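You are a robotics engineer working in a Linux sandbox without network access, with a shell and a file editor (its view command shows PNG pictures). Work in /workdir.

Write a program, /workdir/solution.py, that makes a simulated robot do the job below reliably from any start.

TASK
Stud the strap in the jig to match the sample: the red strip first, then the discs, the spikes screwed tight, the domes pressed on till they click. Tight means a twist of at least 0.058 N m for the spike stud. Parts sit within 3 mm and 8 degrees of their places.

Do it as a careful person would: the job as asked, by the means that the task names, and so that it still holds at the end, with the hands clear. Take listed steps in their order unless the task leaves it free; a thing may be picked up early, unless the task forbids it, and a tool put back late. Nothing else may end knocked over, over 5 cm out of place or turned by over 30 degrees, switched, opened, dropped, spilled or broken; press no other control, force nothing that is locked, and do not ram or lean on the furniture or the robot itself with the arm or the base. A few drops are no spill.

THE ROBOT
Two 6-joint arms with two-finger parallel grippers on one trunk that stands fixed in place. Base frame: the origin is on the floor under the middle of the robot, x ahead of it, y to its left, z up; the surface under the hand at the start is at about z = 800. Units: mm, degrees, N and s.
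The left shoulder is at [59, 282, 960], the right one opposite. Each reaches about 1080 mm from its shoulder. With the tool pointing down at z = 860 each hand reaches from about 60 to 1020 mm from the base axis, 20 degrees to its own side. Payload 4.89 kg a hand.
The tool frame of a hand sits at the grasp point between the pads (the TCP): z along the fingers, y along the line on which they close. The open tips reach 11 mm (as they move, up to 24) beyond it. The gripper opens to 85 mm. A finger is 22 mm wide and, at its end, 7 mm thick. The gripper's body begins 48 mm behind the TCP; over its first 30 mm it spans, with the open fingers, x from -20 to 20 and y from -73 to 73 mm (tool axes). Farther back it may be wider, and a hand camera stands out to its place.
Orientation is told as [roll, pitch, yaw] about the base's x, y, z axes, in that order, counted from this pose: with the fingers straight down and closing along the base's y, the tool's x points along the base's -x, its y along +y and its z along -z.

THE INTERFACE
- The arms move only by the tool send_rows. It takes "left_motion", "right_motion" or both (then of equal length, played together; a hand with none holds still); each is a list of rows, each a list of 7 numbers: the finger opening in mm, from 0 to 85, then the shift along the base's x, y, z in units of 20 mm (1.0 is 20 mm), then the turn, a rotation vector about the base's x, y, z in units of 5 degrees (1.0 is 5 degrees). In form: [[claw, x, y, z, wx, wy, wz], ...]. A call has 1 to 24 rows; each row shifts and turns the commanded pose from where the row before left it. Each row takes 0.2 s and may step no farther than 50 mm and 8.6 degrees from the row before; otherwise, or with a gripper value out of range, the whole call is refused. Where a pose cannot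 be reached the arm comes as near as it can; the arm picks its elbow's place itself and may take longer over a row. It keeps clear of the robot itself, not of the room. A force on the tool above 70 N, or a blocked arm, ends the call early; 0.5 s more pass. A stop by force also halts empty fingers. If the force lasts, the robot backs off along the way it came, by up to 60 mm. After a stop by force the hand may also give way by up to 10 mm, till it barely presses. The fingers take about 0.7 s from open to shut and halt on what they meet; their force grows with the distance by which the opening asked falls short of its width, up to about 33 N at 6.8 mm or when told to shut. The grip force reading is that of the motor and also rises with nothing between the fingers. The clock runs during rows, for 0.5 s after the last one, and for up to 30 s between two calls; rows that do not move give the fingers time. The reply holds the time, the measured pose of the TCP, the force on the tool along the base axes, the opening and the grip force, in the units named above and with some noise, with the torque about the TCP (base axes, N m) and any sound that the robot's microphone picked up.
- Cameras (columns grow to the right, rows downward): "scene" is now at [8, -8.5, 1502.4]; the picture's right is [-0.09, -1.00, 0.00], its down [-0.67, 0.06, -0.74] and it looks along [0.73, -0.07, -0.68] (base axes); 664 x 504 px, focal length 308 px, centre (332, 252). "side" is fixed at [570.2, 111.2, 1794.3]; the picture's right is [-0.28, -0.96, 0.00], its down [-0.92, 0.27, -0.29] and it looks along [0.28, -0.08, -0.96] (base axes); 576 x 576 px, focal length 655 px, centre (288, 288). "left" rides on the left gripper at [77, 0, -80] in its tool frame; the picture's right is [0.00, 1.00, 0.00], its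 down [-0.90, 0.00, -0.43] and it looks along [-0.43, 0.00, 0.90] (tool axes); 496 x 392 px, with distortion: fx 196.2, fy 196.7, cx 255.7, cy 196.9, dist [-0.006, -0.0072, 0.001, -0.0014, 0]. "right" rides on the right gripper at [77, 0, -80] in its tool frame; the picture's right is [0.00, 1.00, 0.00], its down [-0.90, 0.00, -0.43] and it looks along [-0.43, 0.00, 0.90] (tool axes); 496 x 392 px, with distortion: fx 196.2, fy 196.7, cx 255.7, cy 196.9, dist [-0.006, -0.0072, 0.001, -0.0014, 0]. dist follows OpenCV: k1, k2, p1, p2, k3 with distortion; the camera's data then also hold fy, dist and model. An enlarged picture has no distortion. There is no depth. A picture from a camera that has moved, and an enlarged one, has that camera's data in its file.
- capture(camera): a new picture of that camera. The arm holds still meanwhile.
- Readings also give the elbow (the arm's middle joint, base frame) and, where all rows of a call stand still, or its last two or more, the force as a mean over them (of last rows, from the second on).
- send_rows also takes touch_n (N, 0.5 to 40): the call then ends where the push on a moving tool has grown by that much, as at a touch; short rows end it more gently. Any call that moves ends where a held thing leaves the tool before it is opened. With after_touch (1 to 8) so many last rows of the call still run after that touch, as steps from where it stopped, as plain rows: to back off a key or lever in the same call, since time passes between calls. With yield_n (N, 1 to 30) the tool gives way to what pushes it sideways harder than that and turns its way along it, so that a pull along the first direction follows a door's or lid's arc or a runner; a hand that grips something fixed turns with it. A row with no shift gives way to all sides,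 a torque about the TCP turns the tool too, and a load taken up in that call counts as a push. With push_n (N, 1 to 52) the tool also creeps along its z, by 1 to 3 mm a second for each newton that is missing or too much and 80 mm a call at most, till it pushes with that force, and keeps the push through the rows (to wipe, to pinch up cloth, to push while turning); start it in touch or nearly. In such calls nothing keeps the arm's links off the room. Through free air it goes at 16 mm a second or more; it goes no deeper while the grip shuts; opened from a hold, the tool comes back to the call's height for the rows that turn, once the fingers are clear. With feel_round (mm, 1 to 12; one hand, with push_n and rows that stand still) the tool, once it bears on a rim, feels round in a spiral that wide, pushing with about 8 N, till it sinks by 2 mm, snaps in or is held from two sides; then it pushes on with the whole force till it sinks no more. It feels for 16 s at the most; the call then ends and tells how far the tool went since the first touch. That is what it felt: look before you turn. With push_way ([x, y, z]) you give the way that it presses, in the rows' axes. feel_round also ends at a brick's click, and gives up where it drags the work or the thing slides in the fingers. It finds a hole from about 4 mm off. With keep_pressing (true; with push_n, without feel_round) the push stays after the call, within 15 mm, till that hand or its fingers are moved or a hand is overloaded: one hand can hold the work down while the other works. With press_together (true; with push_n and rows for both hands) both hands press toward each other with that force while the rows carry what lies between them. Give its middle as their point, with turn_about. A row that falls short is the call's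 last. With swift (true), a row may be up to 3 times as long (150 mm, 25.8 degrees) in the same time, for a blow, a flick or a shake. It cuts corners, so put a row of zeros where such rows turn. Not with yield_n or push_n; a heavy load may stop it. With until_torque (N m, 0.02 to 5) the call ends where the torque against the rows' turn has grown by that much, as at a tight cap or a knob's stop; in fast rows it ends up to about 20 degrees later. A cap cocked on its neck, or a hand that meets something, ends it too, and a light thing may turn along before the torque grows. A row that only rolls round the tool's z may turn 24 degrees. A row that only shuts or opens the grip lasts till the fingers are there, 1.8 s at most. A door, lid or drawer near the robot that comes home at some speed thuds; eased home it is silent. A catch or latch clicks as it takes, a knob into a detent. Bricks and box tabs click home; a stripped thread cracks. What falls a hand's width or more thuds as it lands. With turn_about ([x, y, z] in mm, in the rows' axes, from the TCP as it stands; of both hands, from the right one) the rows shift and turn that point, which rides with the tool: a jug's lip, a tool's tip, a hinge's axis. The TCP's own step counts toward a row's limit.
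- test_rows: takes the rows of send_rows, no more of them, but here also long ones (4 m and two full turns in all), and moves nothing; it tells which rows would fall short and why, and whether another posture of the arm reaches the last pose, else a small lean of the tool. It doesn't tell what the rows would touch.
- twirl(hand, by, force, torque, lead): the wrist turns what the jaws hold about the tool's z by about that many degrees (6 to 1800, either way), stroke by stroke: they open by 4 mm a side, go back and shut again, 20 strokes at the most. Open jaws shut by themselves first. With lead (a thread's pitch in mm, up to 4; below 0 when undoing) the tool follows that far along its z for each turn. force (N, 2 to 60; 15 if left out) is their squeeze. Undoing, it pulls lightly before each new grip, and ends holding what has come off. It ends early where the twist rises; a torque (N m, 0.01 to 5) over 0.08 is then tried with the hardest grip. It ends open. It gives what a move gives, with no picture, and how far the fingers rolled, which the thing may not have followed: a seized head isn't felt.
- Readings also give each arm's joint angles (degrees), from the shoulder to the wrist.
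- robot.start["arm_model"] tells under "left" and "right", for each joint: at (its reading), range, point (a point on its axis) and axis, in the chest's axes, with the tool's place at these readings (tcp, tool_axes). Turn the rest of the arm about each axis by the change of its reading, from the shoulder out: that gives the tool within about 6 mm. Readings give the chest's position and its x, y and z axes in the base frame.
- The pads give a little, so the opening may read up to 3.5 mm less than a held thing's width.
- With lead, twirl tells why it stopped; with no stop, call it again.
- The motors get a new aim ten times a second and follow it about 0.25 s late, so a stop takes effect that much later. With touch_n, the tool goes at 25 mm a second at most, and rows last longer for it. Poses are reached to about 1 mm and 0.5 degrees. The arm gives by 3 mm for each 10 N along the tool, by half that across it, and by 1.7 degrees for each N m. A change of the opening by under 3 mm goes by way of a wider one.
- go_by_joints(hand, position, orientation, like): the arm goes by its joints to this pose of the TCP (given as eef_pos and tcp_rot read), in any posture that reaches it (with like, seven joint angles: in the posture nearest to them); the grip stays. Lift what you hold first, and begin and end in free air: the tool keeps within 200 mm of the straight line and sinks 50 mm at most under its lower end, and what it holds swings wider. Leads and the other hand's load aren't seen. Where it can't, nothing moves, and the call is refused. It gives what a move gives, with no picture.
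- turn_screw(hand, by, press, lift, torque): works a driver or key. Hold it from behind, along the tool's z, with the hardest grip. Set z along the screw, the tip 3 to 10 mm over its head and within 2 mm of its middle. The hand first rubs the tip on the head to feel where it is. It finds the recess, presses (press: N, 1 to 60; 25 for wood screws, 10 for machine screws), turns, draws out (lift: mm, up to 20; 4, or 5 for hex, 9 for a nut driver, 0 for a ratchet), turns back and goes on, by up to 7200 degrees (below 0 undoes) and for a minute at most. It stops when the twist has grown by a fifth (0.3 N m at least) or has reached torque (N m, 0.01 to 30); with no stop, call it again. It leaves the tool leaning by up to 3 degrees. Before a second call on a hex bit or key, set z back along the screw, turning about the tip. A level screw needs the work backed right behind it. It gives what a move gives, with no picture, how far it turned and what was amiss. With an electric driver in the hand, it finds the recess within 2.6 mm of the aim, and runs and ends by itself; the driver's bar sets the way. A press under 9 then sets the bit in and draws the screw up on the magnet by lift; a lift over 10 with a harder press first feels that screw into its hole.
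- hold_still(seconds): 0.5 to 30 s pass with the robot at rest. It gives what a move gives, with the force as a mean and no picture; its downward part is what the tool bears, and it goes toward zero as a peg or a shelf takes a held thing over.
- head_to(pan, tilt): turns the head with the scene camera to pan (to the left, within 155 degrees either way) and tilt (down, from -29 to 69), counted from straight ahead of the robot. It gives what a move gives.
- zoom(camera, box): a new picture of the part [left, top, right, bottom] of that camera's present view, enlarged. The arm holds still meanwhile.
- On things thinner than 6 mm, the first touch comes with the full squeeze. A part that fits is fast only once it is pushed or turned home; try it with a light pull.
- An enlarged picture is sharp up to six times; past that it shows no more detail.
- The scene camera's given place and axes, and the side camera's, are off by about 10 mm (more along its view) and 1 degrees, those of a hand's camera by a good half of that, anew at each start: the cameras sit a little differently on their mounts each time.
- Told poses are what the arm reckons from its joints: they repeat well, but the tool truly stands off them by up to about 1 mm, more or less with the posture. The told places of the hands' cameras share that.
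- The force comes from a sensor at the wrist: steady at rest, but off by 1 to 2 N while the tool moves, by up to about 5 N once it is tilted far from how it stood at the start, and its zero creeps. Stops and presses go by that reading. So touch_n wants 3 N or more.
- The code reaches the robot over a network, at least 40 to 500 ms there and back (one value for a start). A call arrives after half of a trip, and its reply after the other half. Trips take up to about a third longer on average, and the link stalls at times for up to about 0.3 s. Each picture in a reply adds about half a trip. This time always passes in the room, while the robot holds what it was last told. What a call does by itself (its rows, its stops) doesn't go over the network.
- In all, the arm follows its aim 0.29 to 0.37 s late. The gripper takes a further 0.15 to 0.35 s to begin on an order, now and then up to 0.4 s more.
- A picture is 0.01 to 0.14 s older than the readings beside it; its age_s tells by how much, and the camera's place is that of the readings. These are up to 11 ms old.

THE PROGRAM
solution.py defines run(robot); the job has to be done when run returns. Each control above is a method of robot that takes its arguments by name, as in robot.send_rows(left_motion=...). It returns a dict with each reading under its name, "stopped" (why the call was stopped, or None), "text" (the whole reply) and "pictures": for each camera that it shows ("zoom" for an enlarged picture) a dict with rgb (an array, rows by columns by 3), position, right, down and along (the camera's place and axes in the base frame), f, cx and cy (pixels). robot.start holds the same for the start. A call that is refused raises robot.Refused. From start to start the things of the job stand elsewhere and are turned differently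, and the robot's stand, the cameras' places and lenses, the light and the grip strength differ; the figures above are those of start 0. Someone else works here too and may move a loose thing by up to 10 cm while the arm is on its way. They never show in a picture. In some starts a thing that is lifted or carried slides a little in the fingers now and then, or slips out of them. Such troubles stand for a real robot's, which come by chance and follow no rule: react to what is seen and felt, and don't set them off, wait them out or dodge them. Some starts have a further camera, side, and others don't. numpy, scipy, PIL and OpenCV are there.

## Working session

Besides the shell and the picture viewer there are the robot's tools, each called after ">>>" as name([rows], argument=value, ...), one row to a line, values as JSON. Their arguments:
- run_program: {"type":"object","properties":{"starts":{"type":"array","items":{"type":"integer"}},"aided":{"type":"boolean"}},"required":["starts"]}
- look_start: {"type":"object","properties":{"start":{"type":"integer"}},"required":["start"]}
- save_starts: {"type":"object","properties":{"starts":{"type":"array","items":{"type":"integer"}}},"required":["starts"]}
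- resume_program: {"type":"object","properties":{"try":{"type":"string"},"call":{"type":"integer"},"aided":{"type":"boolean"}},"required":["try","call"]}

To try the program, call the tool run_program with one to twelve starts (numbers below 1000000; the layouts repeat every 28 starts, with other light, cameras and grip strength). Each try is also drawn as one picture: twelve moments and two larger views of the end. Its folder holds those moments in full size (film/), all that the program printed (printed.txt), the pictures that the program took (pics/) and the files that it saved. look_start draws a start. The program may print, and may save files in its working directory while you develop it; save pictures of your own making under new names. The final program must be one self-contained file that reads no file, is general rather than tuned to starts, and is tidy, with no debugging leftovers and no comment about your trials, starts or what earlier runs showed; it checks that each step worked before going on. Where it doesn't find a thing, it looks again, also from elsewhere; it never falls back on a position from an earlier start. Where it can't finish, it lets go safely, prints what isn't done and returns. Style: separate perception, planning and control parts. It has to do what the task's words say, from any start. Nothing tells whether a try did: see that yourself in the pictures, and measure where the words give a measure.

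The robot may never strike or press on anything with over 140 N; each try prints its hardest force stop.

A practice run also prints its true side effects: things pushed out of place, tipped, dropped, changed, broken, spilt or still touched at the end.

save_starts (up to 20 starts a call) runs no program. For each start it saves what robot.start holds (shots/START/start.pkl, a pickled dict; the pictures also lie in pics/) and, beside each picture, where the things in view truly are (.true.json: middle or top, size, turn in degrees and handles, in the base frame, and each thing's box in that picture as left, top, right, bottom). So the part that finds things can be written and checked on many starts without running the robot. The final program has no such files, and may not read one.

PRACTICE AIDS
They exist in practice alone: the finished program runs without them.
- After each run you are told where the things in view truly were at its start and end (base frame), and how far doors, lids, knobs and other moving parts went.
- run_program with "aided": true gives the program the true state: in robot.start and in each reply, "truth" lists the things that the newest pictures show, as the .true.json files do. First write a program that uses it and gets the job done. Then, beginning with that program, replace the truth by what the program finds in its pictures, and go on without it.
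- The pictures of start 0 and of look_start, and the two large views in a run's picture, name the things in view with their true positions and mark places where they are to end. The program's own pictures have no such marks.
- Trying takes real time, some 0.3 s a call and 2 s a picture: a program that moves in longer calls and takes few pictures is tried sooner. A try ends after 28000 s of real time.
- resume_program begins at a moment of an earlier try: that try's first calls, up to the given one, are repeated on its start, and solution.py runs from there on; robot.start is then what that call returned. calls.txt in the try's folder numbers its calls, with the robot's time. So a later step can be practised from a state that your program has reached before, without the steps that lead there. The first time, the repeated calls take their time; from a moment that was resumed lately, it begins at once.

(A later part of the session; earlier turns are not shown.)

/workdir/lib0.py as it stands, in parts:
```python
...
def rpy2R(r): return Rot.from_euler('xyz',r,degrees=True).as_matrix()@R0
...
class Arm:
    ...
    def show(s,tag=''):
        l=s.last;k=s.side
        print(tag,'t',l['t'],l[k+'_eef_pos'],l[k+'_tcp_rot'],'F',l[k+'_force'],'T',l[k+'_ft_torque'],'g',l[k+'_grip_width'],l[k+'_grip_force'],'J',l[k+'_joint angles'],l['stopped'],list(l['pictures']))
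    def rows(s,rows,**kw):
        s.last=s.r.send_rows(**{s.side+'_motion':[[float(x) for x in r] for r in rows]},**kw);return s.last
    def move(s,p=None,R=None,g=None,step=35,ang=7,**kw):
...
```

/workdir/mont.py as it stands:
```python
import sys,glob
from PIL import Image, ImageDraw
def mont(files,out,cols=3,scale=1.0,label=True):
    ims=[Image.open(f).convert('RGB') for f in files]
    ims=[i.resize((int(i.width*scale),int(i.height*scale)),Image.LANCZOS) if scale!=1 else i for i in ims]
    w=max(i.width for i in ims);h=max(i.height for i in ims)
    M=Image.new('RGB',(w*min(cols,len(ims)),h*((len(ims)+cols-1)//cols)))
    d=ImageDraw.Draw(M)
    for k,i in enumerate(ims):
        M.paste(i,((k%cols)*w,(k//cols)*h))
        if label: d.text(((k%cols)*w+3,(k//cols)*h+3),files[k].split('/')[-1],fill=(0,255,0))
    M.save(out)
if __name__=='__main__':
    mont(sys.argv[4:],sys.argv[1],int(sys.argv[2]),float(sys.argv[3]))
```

View /workdir/v/a.png

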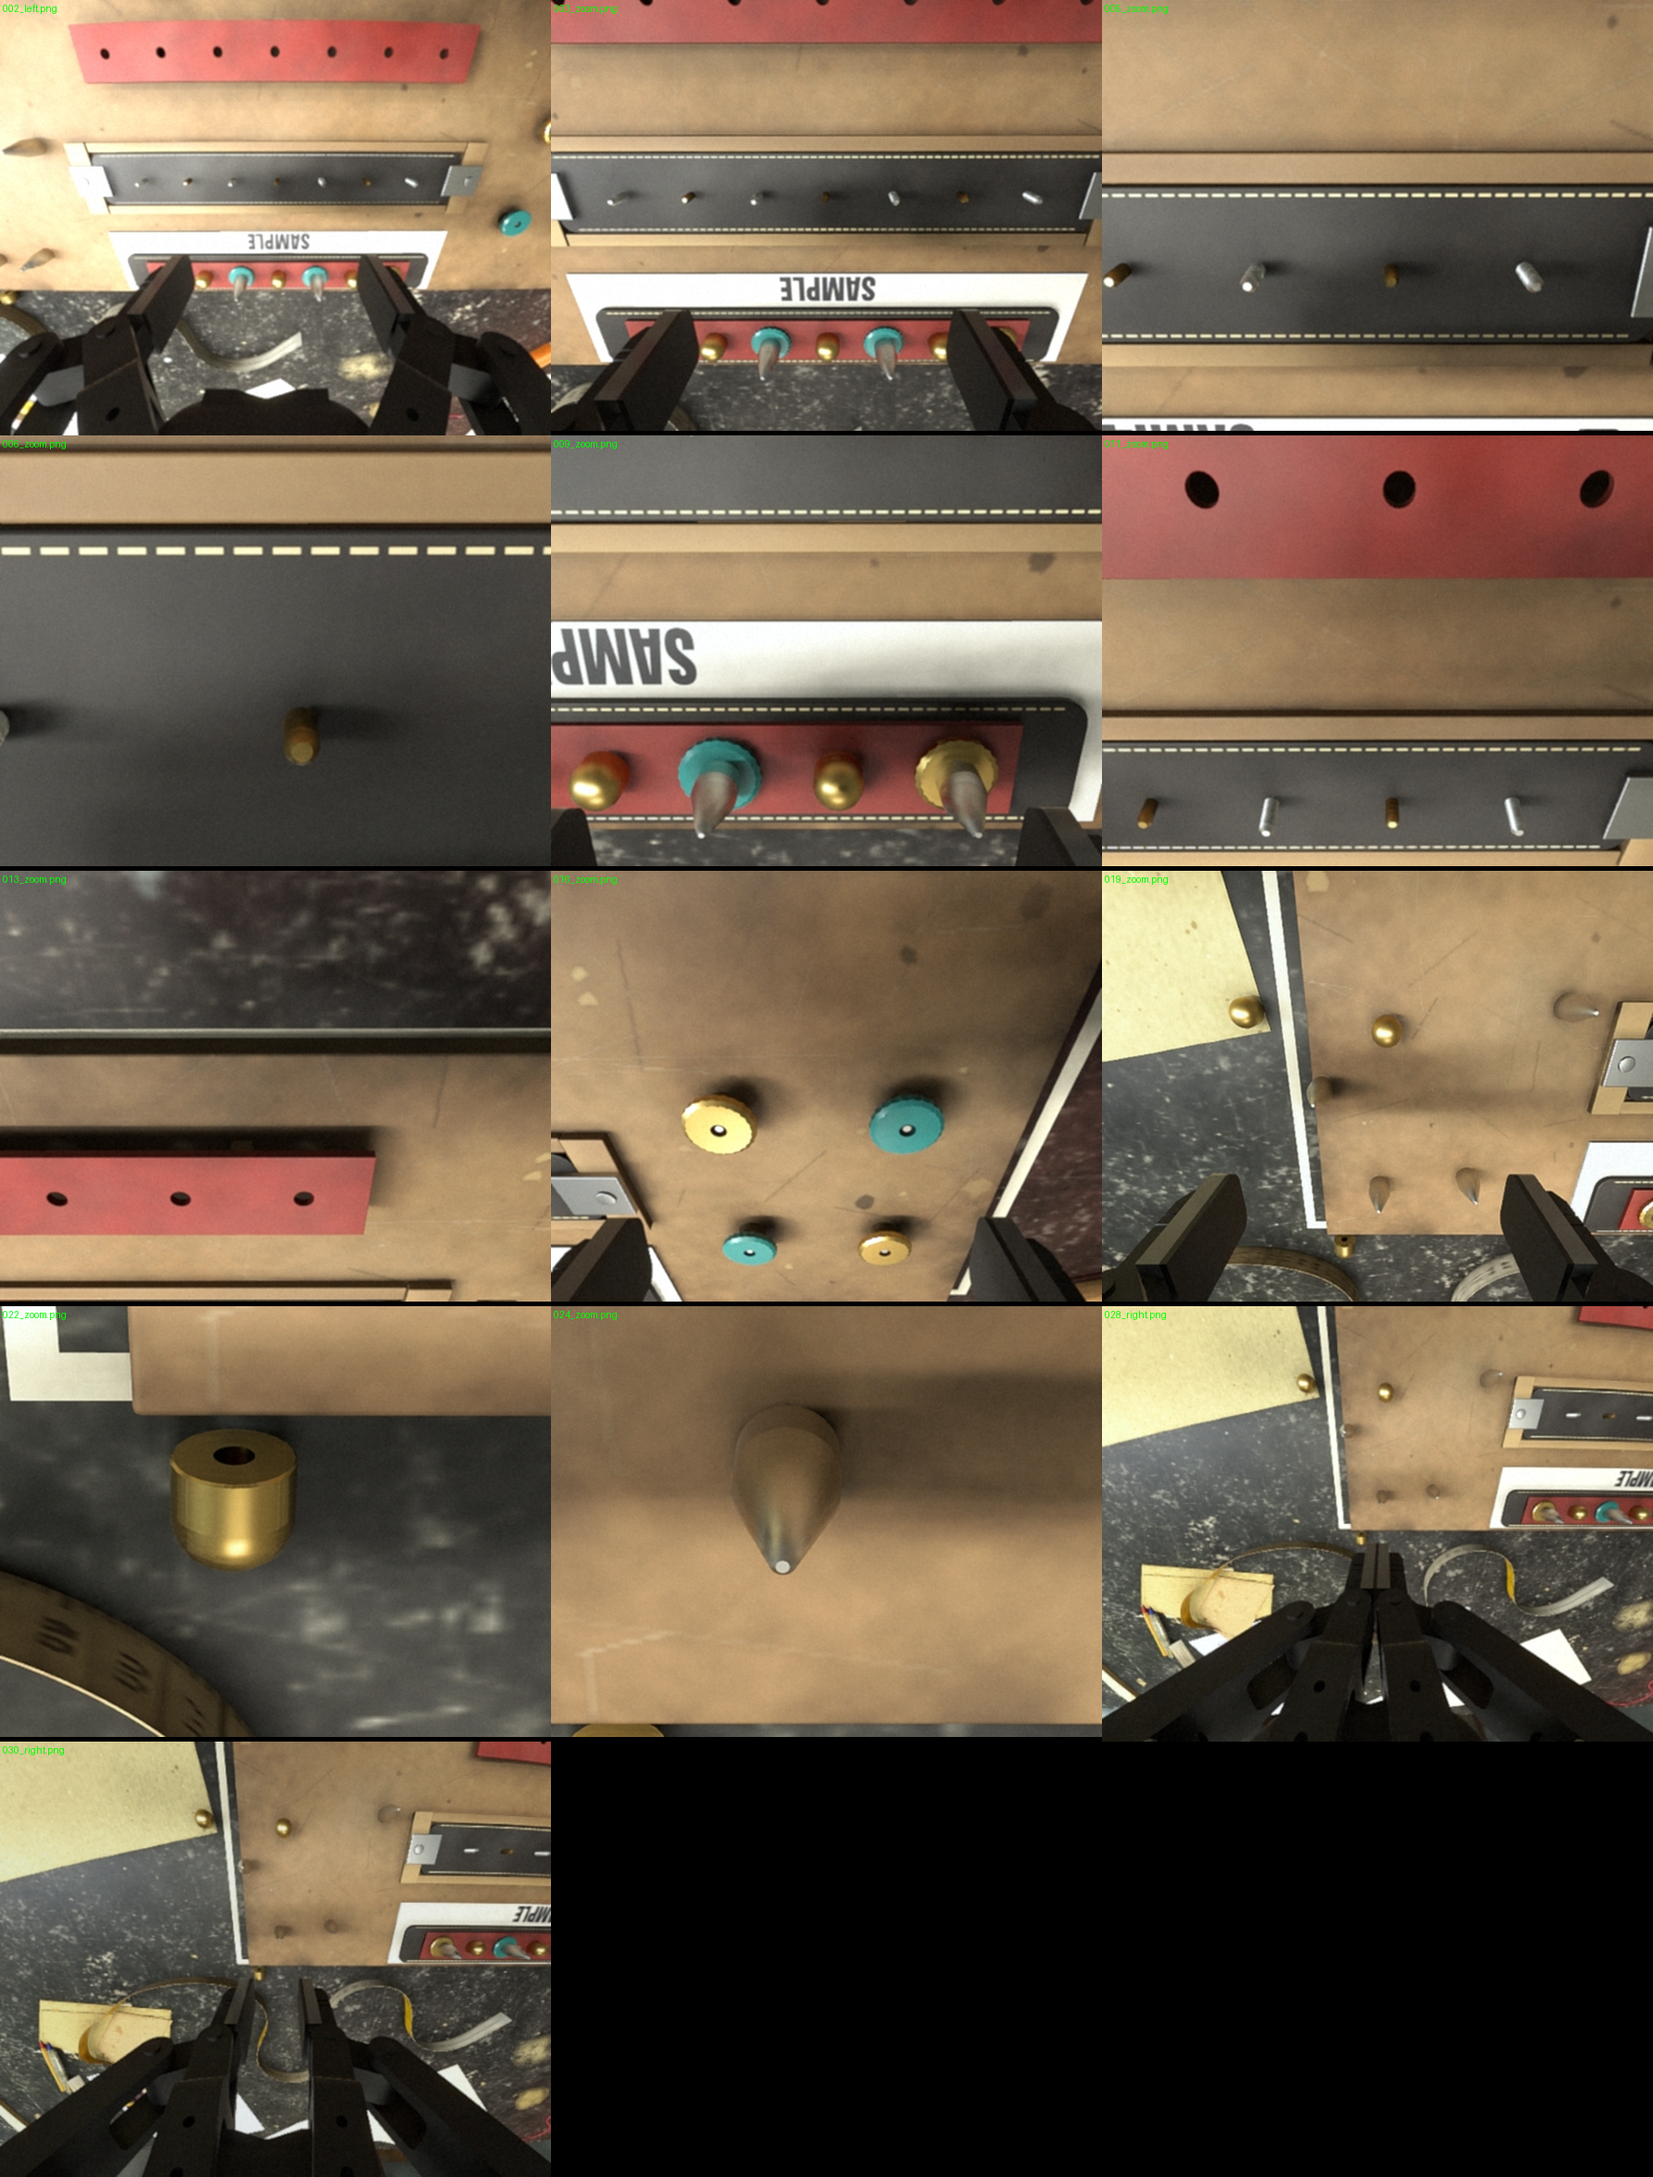

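```bash
cd /workdir; python3 -c "import torch" 2>&1 | tail -1; python3 -c "import sklearn" 2>&1 | tail -1; which gcc g++ cc; python3 --version; python3 -c "
import pickle,numpy as np
from lib0 import *
np.set_printoptions(precision=3,suppress=True,linewidth=200)
for s in range(0,28,3):
    d=pickle.load(open(f'shots/{s}/start.pkl','rb'))
    for k in ('left','right'):
        p=d['pictures'][k];R=rpy2R(d[k+'_tcp_rot'])
        print(s,k,R.T@(p['position']-d[k+'_eef_pos']),R.T@p['along'],R.T@p['right'],p['f'],p['fy'],p['cx'],p['cy'],p['dist'])
"
python3 mont.py v/a.png 7 0.5 $(for s in $(seq 0 27); do echo shots/$s/pics/000_left.png; done)
```

```text
ModuleNotFoundError: No module named 'torch'
ModuleNotFoundError: No module named 'sklearn'
Python 3.13.15
0 left [ 76.2   0.3 -80.5] [-0.431  0.001  0.902] [0.002 1.    0.   ] 196.2 196.7 255.7 196.9 [-0.006 -0.007  0.001 -0.001  0.   ]
0 right [ 76.522  -0.311 -79.967] [-0.431  0.001  0.903] [ 0.002  1.    -0.001] 196.2 196.7 255.7 196.9 [-0.006 -0.007  0.001 -0.001  0.   ]
3 left [ 77.4    -0.035 -80.2  ] [-0.43  -0.002  0.903] [0.    1.    0.002] 196.2 196.7 255.7 196.9 [-0.006 -0.007  0.001 -0.001  0.   ]
3 right [ 79.9   0.1 -78.7] [-0.43  -0.002  0.903] [-0.001  1.     0.002] 196.2 196.7 255.7 196.9 [-0.006 -0.007  0.001 -0.001  0.   ]
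6 left [ 77.56   -0.2   -80.335] [-0.43   0.001  0.903] [ 0.001  1.    -0.001] 196.2 196.7 255.7 196.9 [-0.006 -0.007  0.001 -0.001  0.   ]
6 right [ 77.341   0.465 -80.365] [-0.43   0.     0.903] [ 0.  1. -0.] 196.2 196.7 255.7 196.9 [-0.006 -0.007  0.001 -0.001  0.   ]
9 left [ 77.299  -0.435 -80.2  ] [-0.431  0.     0.903] [0.001 1.    0.   ] 196.2 196.7 255.7 196.9 [-0.006 -0.007  0.001 -0.001  0.   ]
9 right [ 77.5  -0.2 -80.1] [-0.431 -0.     0.902] [-0.001  1.     0.   ] 196.2 196.7 255.7 196.9 [-0.006 -0.007  0.001 -0.001  0.   ]
12 left [ 77.4   0.1 -80.5] [-0.431  0.001  0.902] [-0.     1.    -0.001] 196.2 196.7 255.7 196.9 [-0.006 -0.007  0.001 -0.001  0.   ]
12 right [ 76.7   0.3 -80.1] [-0.431  0.001  0.902] [ 0.     1.    -0.001] 196.2 196.7 255.7 196.9 [-0.006 -0.007  0.001 -0.001  0.   ]
15 left [ 77.64    0.46  -80.366] [-0.43   0.001  0.903] [ 0.001  1.    -0.001] 196.2 196.7 255.7 196.9 [-0.006 -0.007  0.001 -0.001  0.   ]
15 right [ 76.961   0.739 -79.833] [-0.429  0.001  0.903] [ 0.001  1.    -0.001] 196.2 196.7 255.7 196.9 [-0.006 -0.007  0.001 -0.001  0.   ]
18 left [ 77.2   0.4 -80.6] [-0.43   0.002  0.903] [ 0.     1.    -0.002] 196.2 196.7 255.7 196.9 [-0.006 -0.007  0.001 -0.001  0.   ]
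18 right [ 76.56    0.46  -80.135] [-0.429  0.001  0.903] [ 0.001  1.    -0.001] 196.2 196.7 255.7 196.9 [-0.006 -0.007  0.001 -0.001  0.   ]
21 left [ 76.4   0.5 -80.3] [-0.43  -0.002  0.903] [-0.002  1.     0.001] 196.2 196.7 255.7 196.9 [-0.006 -0.007  0.001 -0.001  0.   ]
21 right [ 76.56    0.334 -80.034] [-0.429 -0.001  0.903] [-0.001  1.     0.001] 196.2 196.7 255.7 196.9 [-0.006 -0.007  0.001 -0.001  0.   ]
24 left [ 76.7  -0.3 -80.3] [-0.43  -0.001  0.903] [-0.     1.     0.001] 196.2 196.7 255.7 196.9 [-0.006 -0.007  0.001 -0.001  0.   ]
24 right [ 77.3  -0.8 -80. ] [-0.43   0.     0.903] [0.001 1.    0.   ] 196.2 196.7 255.7 196.9 [-0.006 -0.007  0.001 -0.001  0.   ]
27 left [ 77.5  -0.1 -80.4] [-0.431  0.001  0.902] [-0.001  1.    -0.001] 196.2 196.7 255.7 196.9 [-0.006 -0.007  0.001 -0.001  0.   ]
27 right [ 76.7   0.7 -80. ] [-0.43   0.     0.903] [-0.001  1.    -0.001] 196.2 196.7 255.7 196.9 [-0.006 -0.007  0.001 -0.001  0.   ]which: no gcc in (/usr/local/sbin:/usr/local/bin:/usr/sbin:/usr/bin:/sbin:/bin)
which: no g++ in (/usr/local/sbin:/usr/local/bin:/usr/sbin:/usr/bin:/sbin:/bin)
which: no cc in (/usr/local/sbin:/usr/local/bin:/usr/sbin:/usr/bin:/sbin:/bin)
```

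View /workdir/v/a.png

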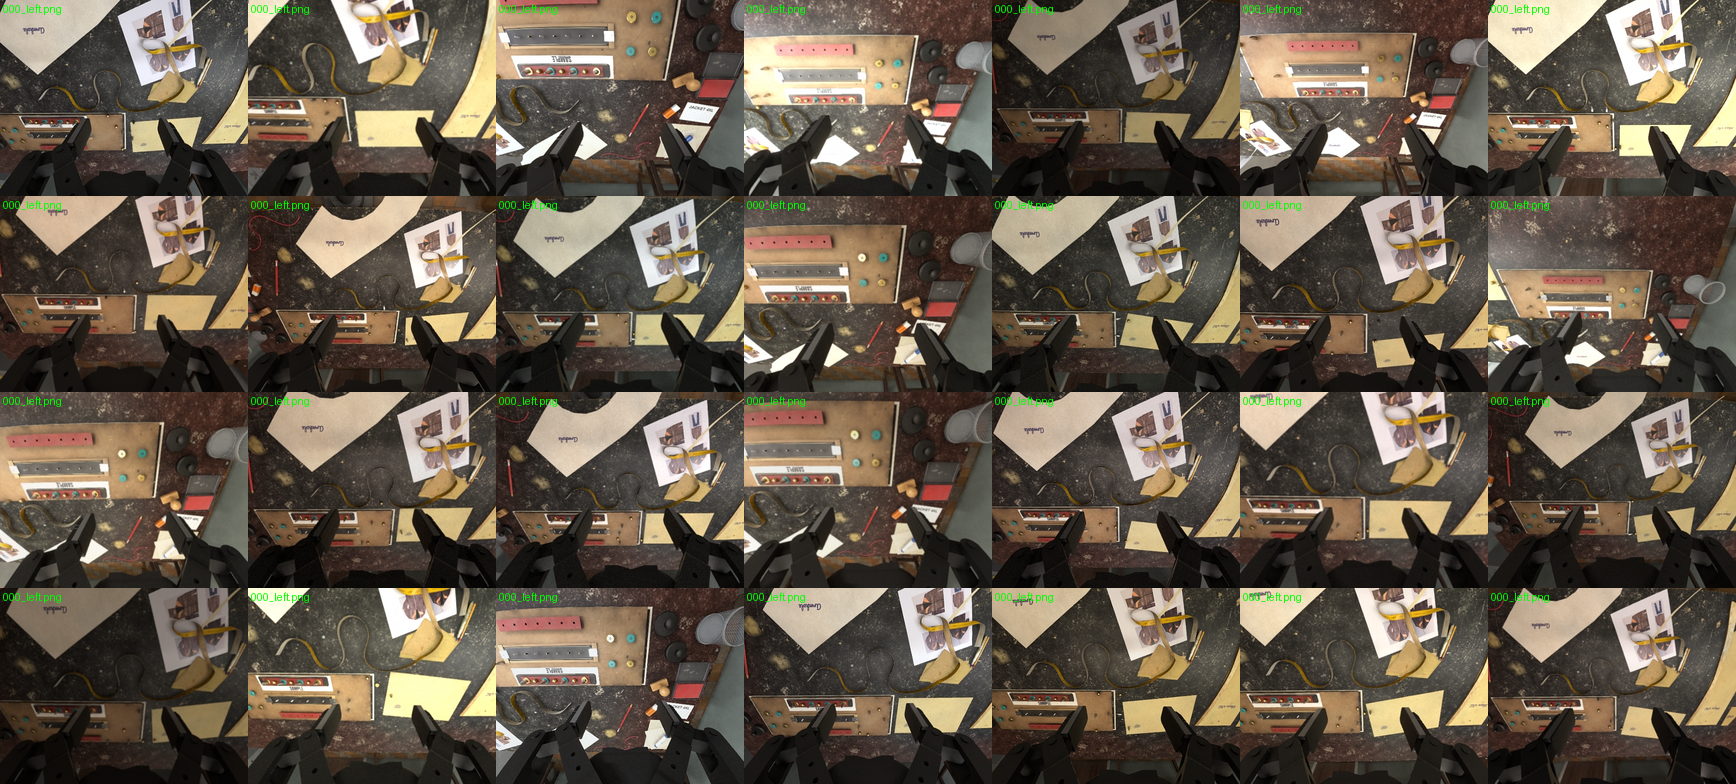

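```bash
cd /workdir; cat > kin0.py <<'EOF'
import numpy as np
from lib0 import *
class Kin:
    def __init__(s,start,side):
        m=start['arm_model'][side];P=np.array(m['point']);A=np.array(m['axis'])
        s.m=m
        s.base=np.array(start['chest position'])+P[0]
        s.sg=np.sign(A[0][2]); n=A[1]
        flat=lambda v:v-n*(v@n)
        s.l1=np.linalg.norm(flat(P[3]-P[1]));s.l2=np.linalg.norm(flat(P[4]-P[3]))
        s.off=(P[5]-P[0])@n; s.d5=np.linalg.norm(P[6]-P[5]-A[6]*((P[6]-P[5])@A[6]))
        s.d6=abs((np.array(m['tcp'])-P[5])@A[6])
    def fk(s,q):
        m=s.m;R=np.array(m['tool_axes']).T;p=np.array(m['tcp'])
        for i in reversed(range(7)):
            r=Rot.from_rotvec(np.array(m['axis'][i])*(q[i]-m['at'][i]),degrees=True).as_matrix()
            p=r@(p-m['point'][i])+m['point'][i];R=r@R
        return p+[0,0,960],R
    def ik(s,p,R):
        z=R[:,2];W=p-s.d6*z-s.base
        r=np.hypot(*W[:2]);phi=np.arctan2(W[1],W[0])-np.arcsin(s.off/r)
        er=np.array([np.cos(phi),np.sin(phi),0]);el=np.array([-np.sin(phi),np.cos(phi),0])
        a5=np.cross(z,el);a5/=np.linalg.norm(a5)
        P=W-s.d5*a5;u,v=P@er,P[2];D=np.hypot(u,v)
        c=(D*D-s.l1**2-s.l2**2)/(2*s.l1*s.l2)
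        q3=np.arccos(np.clip(c,-1,1));q1=np.arctan2(u,v)-np.arctan2(s.l2*np.sin(q3),s.l1+s.l2*np.cos(q3))
        q4=q1+q3-np.arctan2(-a5[2],a5@er)
        q5=np.arccos(s.sg*z@el)
        q6=np.arctan2(-(R[:,1]@a5),-(R[:,0]@a5))*-s.sg
        return np.degrees([s.sg*phi,q1,0,q3,q4,q5,q6]),s.l1+s.l2-D
if __name__=='__main__':
    np.set_printoptions(precision=2,suppress=True,linewidth=200)
    d=pickle.load(open('shots/3/start.pkl','rb'))
    for k in ('left','right'):
        K=Kin(d,k);print(K.base,K.sg,K.l1,K.l2,K.off,K.d5,K.d6)
        for i in range(4):
            q=np.array(K.m['at'])+np.random.uniform(-30,30,7)*[1,1,0,1,1,1,3]
            print(q,K.ik(*K.fk(q)))
EOF
python3 kin0.py
```

```text
[ 59.9 420.1 960. ] -1.0 424.9644320117759 392.0078783130512 -134.01106000000001 99.99379426152132 242.00315000000003
[  0.12  -5.61   0.   111.68 123.2   81.99  48.4 ] (array([  0.13,  -5.6 ,   0.  , 111.66, 123.2 ,  81.99,  48.4 ]), np.float64(357.33393198819675))
[ -4.02 -15.18   0.    87.34  75.88  82.92 -59.88] (array([ -4.01, -15.18,   0.  ,  87.33,  75.87,  82.92, -59.87]), np.float64(225.53849165907206))
[ 29.4   31.15   0.    66.48 110.11 116.4   74.85] (array([ 29.4 ,  31.16,   0.  ,  66.45, 110.1 , 116.41,  74.85]), np.float64(133.30307983270438))
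[ 15.41  -7.47   0.    73.73 124.17 118.53 -33.38] (array([ 15.41,  -7.46,   0.  ,  73.71, 124.17, 118.53, -33.38]), np.float64(162.98777687807728))
[  59.9 -419.9  960. ] 1.0 425.00523748487245 392.02461958621285 134.00114000000002 99.99262047632764 242.03244
[  3.62 -23.68   0.   103.9  115.17  99.72   7.88] (array([  3.6 , -23.68,   0.  , 103.91, 115.18,  99.7 ,   7.87]), np.float64(312.84073964055125))
[-16.14  -2.44   0.    72.33  85.23  93.73  55.19] (array([-16.15,  -2.42,   0.  ,  72.32,  85.24,  93.73,  55.19]), np.float64(157.07679049938577))
[  7.69 -14.55   0.    77.31  62.88  73.61  18.35] (array([  7.67, -14.54,   0.  ,  77.32,  62.88,  73.6 ,  18.34]), np.float64(178.68466670457133))
[ 11.66   6.22   0.    71.34 105.39  65.83 -70.85] (array([ 11.64,   6.22,   0.  ,  71.35, 105.4 ,  65.81, -70.87]), np.float64(153.0339711810709))
```

```bash
cd /workdir; cat > lib1.py <<'EOF'
from kin0 import *
Z=np.array([0,0,1.])
def unit(v): return np.asarray(v,float)/np.linalg.norm(v)
def rot(ax,deg): return Rot.from_rotvec(unit(ax)*deg,degrees=True).as_matrix()
def tool(heading,lean=0.):
    return rot(Z,heading)@rot([0,1,0],-lean)@R0
class Rig:
    def __init__(s,robot):
        s.r=robot;s.arms={k:Arm(robot,k) for k in('left','right')};s.kin={k:Kin(robot.start,k) for k in s.arms};s.shots=[]
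        s.mount={}
        for k,a in s.arms.items():
            p=robot.start['pictures'][k];C=np.array([p['right'],p['down'],p['along']]).T
            s.mount[k]=(a.R.T@(p['position']-a.p),a.R.T@C)
    def zoom(s,k,target,width,tag):
        a=s.arms[k];t,M=s.mount[k];R=a.rot();c=(R@M).T@(np.array(target,float)-a.pos()-R@t)
        u,v=255.7+196.2*c[0]/c[2],196.9+196.7*c[1]/c[2];hw=max(41.5,196.2*width/2/c[2]);hh=hw*388/496
        u=np.clip(u,hw,496-hw);v=np.clip(v,hh,392-hh)
        r=s.r.zoom(camera=k,box=[float(u-hw),float(v-hh),float(u+hw),float(v+hh)]);p=dict(r['pictures']['zoom'])
        p.update(side=k,tag=tag,tcp=a.pos(),R=R,truth=r.get('truth'),target=np.array(target,float),joints=a.last[k+'_joint angles']);s.shots.append(p);return p
    def viewpose(s,k,target,dist,heading,obl,lean=0):
        R=tool(heading,lean);d=rot(Z,heading)@np.array([np.sin(np.radians(obl)),0,-np.cos(np.radians(obl))])
        return np.array(target,float)-dist*d-R@s.mount[k][0],R
    def go(s,k,p,R,g=None,settle=2):
        q,m=s.kin[k].ik(p,R)
        if m<4 or abs(q[6])>170: print('UNREACHABLE',k,p,q,m);return False
        a=s.arms[k];a.move(p,R,g=g,step=45,ang=8)
        if settle: a.rows([[a.g,0,0,0,0,0,0]]*settle)
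        return True
    def save(s,n='shots.pkl'): pickle.dump(dict(shots=s.shots,start=s.r.start),open(n,'wb'))
def things(r,name): return [t for t in r['truth'] if name in t['name']] if isinstance(r['truth'],list) else [t for t in r['truth']['things'] if name in t['name']]
def board_frame(start):
    t=things(start,'red leather')[0];c=np.array(t['centre']);d=np.mean([x['centre'] for x in things(start,'concho')],0)
    e=np.array([0,np.sign(d[1]-c[1]),0.]);n=np.cross(Z,e)
    o=c-80*n;o[2]=809;return o,e,n
EOF
cat > solution.py <<'EOF'
import sys; sys.path.insert(0,'/workdir')
from lib1 import *
def run(robot):
    g=Rig(robot);o,e,n=board_frame(robot.start);print(o,e,n)
    for k,sg in(('left',1),('right',-1)):
        a=g.arms[k];home=a.p.copy()
        T=o+[-110,sg*90,0];b=g.kin[k].base;h=np.degrees(np.arctan2(T[1]-b[1],T[0]-b[0]))
        for dh,obl,lean,dist in[(0,10,0,200),(-45,20,0,200),(-90,20,0,190),(-45,45,25,220),(0,45,25,220),(45,45,25,220),(90,20,0,190),(45,20,0,200),(0,0,-15,190),(0,30,0,260)]:
            if g.go(k,*g.viewpose(k,T,dist,h+dh,obl,lean)): g.zoom(k,T,220,'cal')
        # posts and holes, close
        for j in (3,1):
            P=o+[0,sg*32*j,12]
            for dh,obl,lean in[(0,5,0),(-60,40,10),(60,40,10),(0,60,35)]:
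                if g.go(k,*g.viewpose(k,P,140,h+dh,obl,lean)): g.zoom(k,P,60,'post')
        g.go(k,o+[0,sg*96,80],tool(0));a.show()
        for d in([.3,0,0],[0,.3,0],[0,0,-.3],[-1,0,0],[0,-1,0],[0,0,1]):
            a.move(a.p+d);print(a.p,end=' ');a.show()
        a.rows([[85,0,0,0,0,0,0]]*3);a.show()
        g.go(k,np.array([520,sg*380,1080.]),tool(0))
    g.save()
EOF
```

```text
(no output)
```

>>> run_program(starts=[3,0], aided=true)

```text
start 3: the program ran to its end; ended at 167 s after 130 calls; force stops 0; side effects: none; picture: runs/006_start3/film.png
truly, at the start (base frame, mm): red leather strip middle [535.0, 90.0, 818.0], turned -90.0 degrees; brass concho disc middle [575.0, 290.0, 819.0], turned 90.0 degrees; teal concho disc middle [575.0, 350.0, 819.0], turned 90.0 degrees; teal concho disc middle [650.0, 290.0, 819.0], turned 90.0 degrees; brass concho disc middle [650.0, 350.0, 819.0], turned 90.0 degrees; spike stud middle [686.0, -128.0, 822.0], turned -163.0 degrees; spike stud middle [692.0, -180.0, 822.0], turned -44.0 degrees; spike stud middle [589.0, -90.0, 822.0], turned 110.0 degrees; spike stud middle [630.0, -210.0, 822.0], turned 135.0 degrees; dome stud middle [592.0, -245.0, 808.0], turned -20.0 degrees; dome stud middle [745.0, -204.0, 807.0], turned -91.0 degrees; dome stud middle [600.0, -176.0, 816.0], turned 160.0 degrees; waist strap middle [615.0, 90.0, 817.0], turned -90.0 degrees; studding board middle [615.0, 90.0, 810.0], turned -90.0 degrees; sample card middle [695.0, 90.0, 828.0], turned -90.0 degrees; iron pattern weight middle [540.0, 450.0, 824.0], turned 90.0 degrees
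truly, at the end (base frame, mm): red leather strip middle [535.0, 90.0, 818.0], turned -90.0 degrees; brass concho disc middle [575.0, 290.0, 819.0], turned 90.0 degrees; teal concho disc middle [575.0, 350.0, 819.0], turned 90.0 degrees; teal concho disc middle [650.0, 290.0, 819.0], turned 90.0 degrees; brass concho disc middle [650.0, 350.0, 819.0], turned 90.0 degrees; spike stud middle [686.0, -128.0, 822.0], turned -163.0 degrees; spike stud middle [692.0, -180.0, 822.0], turned -44.0 degrees; spike stud middle [589.0, -90.0, 822.0], turned 110.0 degrees; spike stud middle [630.0, -210.0, 822.0], turned 135.0 degrees; dome stud middle [592.0, -245.0, 808.0], turned -20.0 degrees; dome stud middle [745.0, -204.0, 807.0], turned -91.0 degrees; dome stud middle [600.0, -176.0, 816.0], turned 160.0 degrees; iron pattern weight middle [540.0, 450.0, 824.0], turned 90.0 degrees; blank pattern card middle [525.0, -417.0, 801.0], turned 100.0 degrees; iron pattern weight middle [615.0, 495.0, 824.0], turned 90.0 degrees; pen pot middle [550.0, 590.0, 849.0], turned 90.0 degrees
t 72.5 [613.6, 184.5, 888.9] [-0.2, -0.3, -0.2] F [-0.5, -1.0, 0.3] T [0.17, -0.09, -0.02] g 85.3 0.2 J [10.1, 22.4, 0.0, 102.1, 124.8, 89.9, 9.9] None []
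[615.3 186.3 889. ]  t 73.5 [614.3, 185.3, 889.3] [-0.2, -0.3, -0.2] F [-0.1, -0.9, 0.0] T [0.14, -0.02, -0.01] g 85.3 0.0 J [10.0, 22.5, 0.0, 102.0, 124.8, 89.9, 9.8] None []
[615.3 186.3 888.7]  t 74.5 [614.2, 185.2, 889.4] [-0.2, -0.3, -0.2] F [0.2, -0.6, 0.0] T [0.11, 0.02, -0.02] g 85.3 0.2 J [10.0, 22.5, 0.0, 102.0, 124.8, 89.9, 9.8] None []
[614.3 186.3 888.7]  t 75.6 [613.4, 185.1, 889.1] [-0.2, -0.3, -0.2] F [0.5, -0.3, 0.7] T [0.08, 0.06, 0.0] g 85.3 0.1 J [10.1, 22.4, 0.0, 102.2, 124.9, 89.9, 9.8] None []
[614.3 185.3 888.7]  t 76.6 [613.3, 184.3, 889.2] [-0.2, -0.3, -0.2] F [0.3, 0.3, 0.8] T [-0.02, 0.03, 0.0] g 85.3 0.1 J [10.2, 22.4, 0.0, 102.1, 124.8, 89.9, 9.9] None []
[614.3 185.3 889.7]  t 77.6 [613.3, 184.2, 889.2] [-0.2, -0.3, -0.2] F [0.4, 0.3, 0.7] T [-0.03, 0.05, -0.01] g 85.3 0.0 J [10.2, 22.4, 0.0, 102.1, 124.8, 89.9, 9.9] None []
 t 79.0 [613.3, 184.3, 889.2] [-0.2, -0.3, -0.2] F [0.2, 0.5, 0.7] T [-0.05, 0.0, -0.01] g 85.3 0.0 J [10.2, 22.4, 0.0, 102.1, 124.8, 89.9, 9.9] None []
 t 154.8 [613.6, -5.1, 891.4] [0.1, 0.1, -0.2] F [0.1, -0.6, 0.5] T [0.08, 0.04, 0.0] g 85.3 0.0 J [25.6, 33.1, 0.0, 84.7, 117.7, 89.9, 25.8] None []
[615.3  -6.  889. ]  t 155.9 [614.5, -5.3, 891.3] [0.1, 0.1, -0.2] F [-0.3, -0.5, 0.9] T [0.04, 0.0, -0.01] g 85.3 0.0 J [25.6, 33.2, 0.0, 84.6, 117.7, 89.9, 25.8] None []
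[615.3  -5.7 889. ]  t 156.9 [614.5, -5.3, 891.3] [0.1, 0.1, -0.2] F [0.0, -0.5, 1.2] T [0.06, 0.02, -0.01] g 85.3 0.0 J [25.6, 33.2, 0.0, 84.6, 117.7, 89.9, 25.8] None []
[615.3  -5.7 888.7]  t 157.9 [614.4, -4.6, 890.6] [0.1, 0.1, -0.2] F [-0.2, -0.3, 0.7] T [0.02, 0.0, -0.01] g 85.3 0.0 J [25.6, 33.3, 0.0, 84.5, 117.7, 89.9, 25.9] None []
[614.3  -5.7 888.7]  t 159.0 [613.6, -4.5, 890.7] [0.1, 0.1, -0.2] F [0.1, 0.0, 0.5] T [-0.01, 0.05, 0.0] g 85.3 0.1 J [25.7, 33.1, 0.0, 84.7, 117.8, 89.9, 25.9] None []
[614.3  -6.7 888.7]  t 160.0 [613.4, -5.7, 890.9] [0.1, 0.1, -0.2] F [0.4, 0.0, 0.6] T [0.0, 0.08, 0.0] g 85.3 0.1 J [25.6, 33.1, 0.0, 84.8, 117.8, 89.9, 25.8] None []
[614.3  -6.7 889.7]  t 161.0 [613.5, -5.7, 891.9] [0.1, 0.1, -0.2] F [0.3, -0.5, 0.9] T [0.09, 0.06, 0.0] g 85.3 0.1 J [25.6, 33.0, 0.0, 84.7, 117.7, 89.9, 25.8] None []
 t 162.5 [613.5, -5.7, 891.9] [0.1, 0.1, -0.2] F [0.2, -0.8, 0.9] T [0.12, 0.05, 0.0] g 85.3 0.0 J [25.6, 33.0, 0.0, 84.7, 117.7, 89.9, 25.8] None []

start 0: the program ran to its end; ended at 146 s after 121 calls; force stops 0; side effects: none; picture: runs/006_start0/film.png
truly, at the start (base frame, mm): red leather strip middle [915.0, -40.0, 818.0], turned 90.0 degrees; brass concho disc middle [875.0, -240.0, 819.0], turned -90.0 degrees; teal concho disc middle [875.0, -300.0, 819.0], turned -90.0 degrees; teal concho disc middle [800.0, -240.0, 819.0], turned -90.0 degrees; brass concho disc middle [800.0, -300.0, 819.0], turned -90.0 degrees; spike stud middle [814.0, 264.0, 822.0], turned -114.0 degrees; spike stud middle [760.0, 316.0, 813.0], turned 125.0 degrees; spike stud middle [861.0, 314.0, 814.0], turned 67.0 degrees; spike stud middle [819.0, 301.0, 814.0], turned 99.0 degrees; dome stud middle [933.0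, 261.0, 816.0], turned -58.0 degrees; dome stud middle [781.0, 236.0, 816.0], turned -110.0 degrees; dome stud middle [719.0, 203.0, 816.0], turned -137.0 degrees; tape measure middle [576.0, 297.0, 808.0], its own corners [[521.0, 555.0, 812.0], [644.0, -66.0, 816.0], [644.0, -65.0, 800.0], [522.0, 544.0, 800.0]], 50% lying open; jacket picture sheet middle [446.0, 397.0, 800.0], its own corners [[302.0, 451.0, 800.0], [375.0, 259.0, 800.0], [590.0, 343.0, 800.0], [517.0, 534.0, 800.0]], 100% lying open; pocket flap pattern middle [590.0, 429.0, 804.0], turned -90.0 degrees; pocket facing pattern middle [608.0, 471.0, 802.0], turned -90.0 degrees
truly, at the end (base frame, mm): red leather strip middle [915.0, -40.0, 818.0], turned 90.0 degrees; brass concho disc middle [875.0, -240.0, 819.0], turned -90.0 degrees; teal concho disc middle [875.0, -300.0, 819.0], turned -90.0 degrees; teal concho disc middle [800.0, -240.0, 819.0], turned -90.0 degrees; brass concho disc middle [800.0, -300.0, 819.0], turned -90.0 degrees; spike stud middle [814.0, 264.0, 822.0], turned -114.0 degrees; spike stud middle [760.0, 316.0, 813.0], turned 125.0 degrees; spike stud middle [861.0, 314.0, 814.0], turned 67.0 degrees; spike stud middle [819.0, 301.0, 814.0], turned 99.0 degrees; dome stud middle [933.0, 261.0, 816.0], turned -58.0 degrees; dome stud middle [781.0, 236.0, 816.0], turned -110.0 degrees; dome stud middle [719.0, 203.0, 816.0], turned -137.0 degrees; eraser middle [600.0, -400.0, 806.0], turned -40.0 degrees; tape measure middle [576.0, 297.0, 808.0], its own corners [[521.0, 555.0, 812.0], [644.0, -66.0, 816.0], [644.0, -65.0, 800.0], [522.0, 544.0, 800.0]], 50% lying open; jacket picture sheet middle [446.0, 397.0, 800.0], its own corners [[302.0, 451.0, 800.0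], [375.0, 259.0, 800.0], [590.0, 343.0, 800.0], [517.0, 534.0, 800.0]], 100% lying open; pocket flap pattern middle [590.0, 429.0, 804.0], turned -90.0 degrees
.7, 889.1] [-0.1, -0.1, -0.4] F [0.2, 0.4, 0.6] T [-0.06, 0.04, 0.0] g 85.1 0.0 J [16.2, 57.5, 0.0, 41.0, 98.6, 89.9, 15.8] None []
[835.3  56.3 888.7]  t 62.8 [835.4, 54.7, 889.1] [-0.1, -0.1, -0.4] F [0.0, 0.1, 0.3] T [-0.04, 0.02, 0.0] g 85.1 0.1 J [16.2, 57.5, 0.0, 41.0, 98.6, 89.9, 15.8] None []
[834.3  56.3 888.7]  t 63.7 [834.4, 54.9, 889.3] [-0.1, -0.1, -0.4] F [-0.2, 0.2, 0.3] T [-0.05, -0.01, 0.01] g 85.1 0.1 J [16.2, 57.2, 0.0, 41.4, 98.8, 89.9, 15.8] None []
[834.3  55.3 888.7]  t 64.6 [834.2, 53.9, 889.1] [-0.1, -0.1, -0.4] F [-0.6, 0.0, -0.1] T [-0.01, -0.08, 0.01] g 85.1 0.1 J [16.3, 57.3, 0.0, 41.3, 98.7, 89.9, 15.9] None []
[834.3  55.3 889.7]  t 65.5 [834.4, 54.0, 890.0] [-0.1, -0.1, -0.4] F [-0.3, -0.1, -0.2] T [0.01, -0.03, -0.02] g 85.1 0.1 J [16.3, 57.3, 0.0, 41.2, 98.6, 89.9, 15.9] None []
 t 66.8 [834.4, 54.0, 889.9] [-0.1, -0.1, -0.4] F [-0.1, -0.1, -0.1] T [0.01, 0.0, -0.02] g 85.1 0.0 J [16.3, 57.3, 0.0, 41.2, 98.6, 89.9, 15.9] None []
UNREACHABLE right [893.83162291 -45.99975986 880.50025784] [15.72929823 78.57072524  0.          0.         78.57072524 90.
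 -7.83632863] -3.450117278389257
 t 135.1 [834.6, -139.3, 888.8] [0.0, 0.0, -0.3] F [0.2, -0.2, -0.2] T [0.02, 0.04, 0.01] g 85.1 0.0 J [10.5, 51.5, 0.0, 52.4, 103.9, 90.0, 10.8] None []
[ 835.3 -136.   889. ]  t 135.9 [834.6, -139.3, 888.8] [0.0, 0.0, -0.3] F [-0.4, 0.1, -0.3] T [-0.01, -0.04, 0.0] g 85.1 0.0 J [10.5, 51.5, 0.0, 52.4, 103.9, 90.0, 10.8] None []
[ 835.3 -135.7  889. ]  t 136.8 [834.8, -138.3, 888.7] [0.0, 0.0, -0.3] F [0.1, -0.6, -0.2] T [0.08, 0.02, 0.0] g 85.1 0.1 J [10.6, 51.5, 0.0, 52.3, 103.8, 90.0, 10.9] None []
[ 835.3 -135.7  888.7]  t 137.7 [834.8, -138.4, 888.7] [0.0, 0.0, -0.3] F [0.4, 0.1, -0.3] T [-0.01, 0.07, 0.0] g 85.1 0.1 J [10.6, 51.5, 0.0, 52.3, 103.8, 90.0, 10.9] None []
[ 834.3 -135.7  888.7]  t 138.6 [833.7, -138.1, 887.7] [0.0, 0.0, -0.3] F [0.2, -0.2, 0.0] T [0.04, 0.05, -0.01] g 85.1 0.1 J [10.6, 51.4, 0.0, 52.7, 104.1, 90.0, 10.9] None []
[ 834.3 -136.7  888.7]  t 139.5 [834.9, -139.2, 888.0] [0.1, 0.0, -0.3] F [0.5, 0.0, 0.1] T [0.01, 0.09, 0.0] g 85.1 0.0 J [10.5, 51.5, 0.0, 52.5, 104.0, 90.0, 10.8] None []
[ 834.3 -136.7  889.7]  t 140.4 [834.6, -139.3, 889.0] [0.0, 0.0, -0.3] F [0.7, -0.5, -0.3] T [0.08, 0.11, -0.01] g 85.1 0.1 J [10.6, 51.4, 0.0, 52.4, 103.9, 90.0, 10.8] None []
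 t 141.6 [834.6, -139.3, 888.9] [0.0, 0.0, -0.3] F [0.5, -0.2, -0.1] T [0.05, 0.09, 0.0] g 85.1 0.1 J [10.5, 51.4, 0.0, 52.4, 103.9, 90.0, 10.8] None []
```

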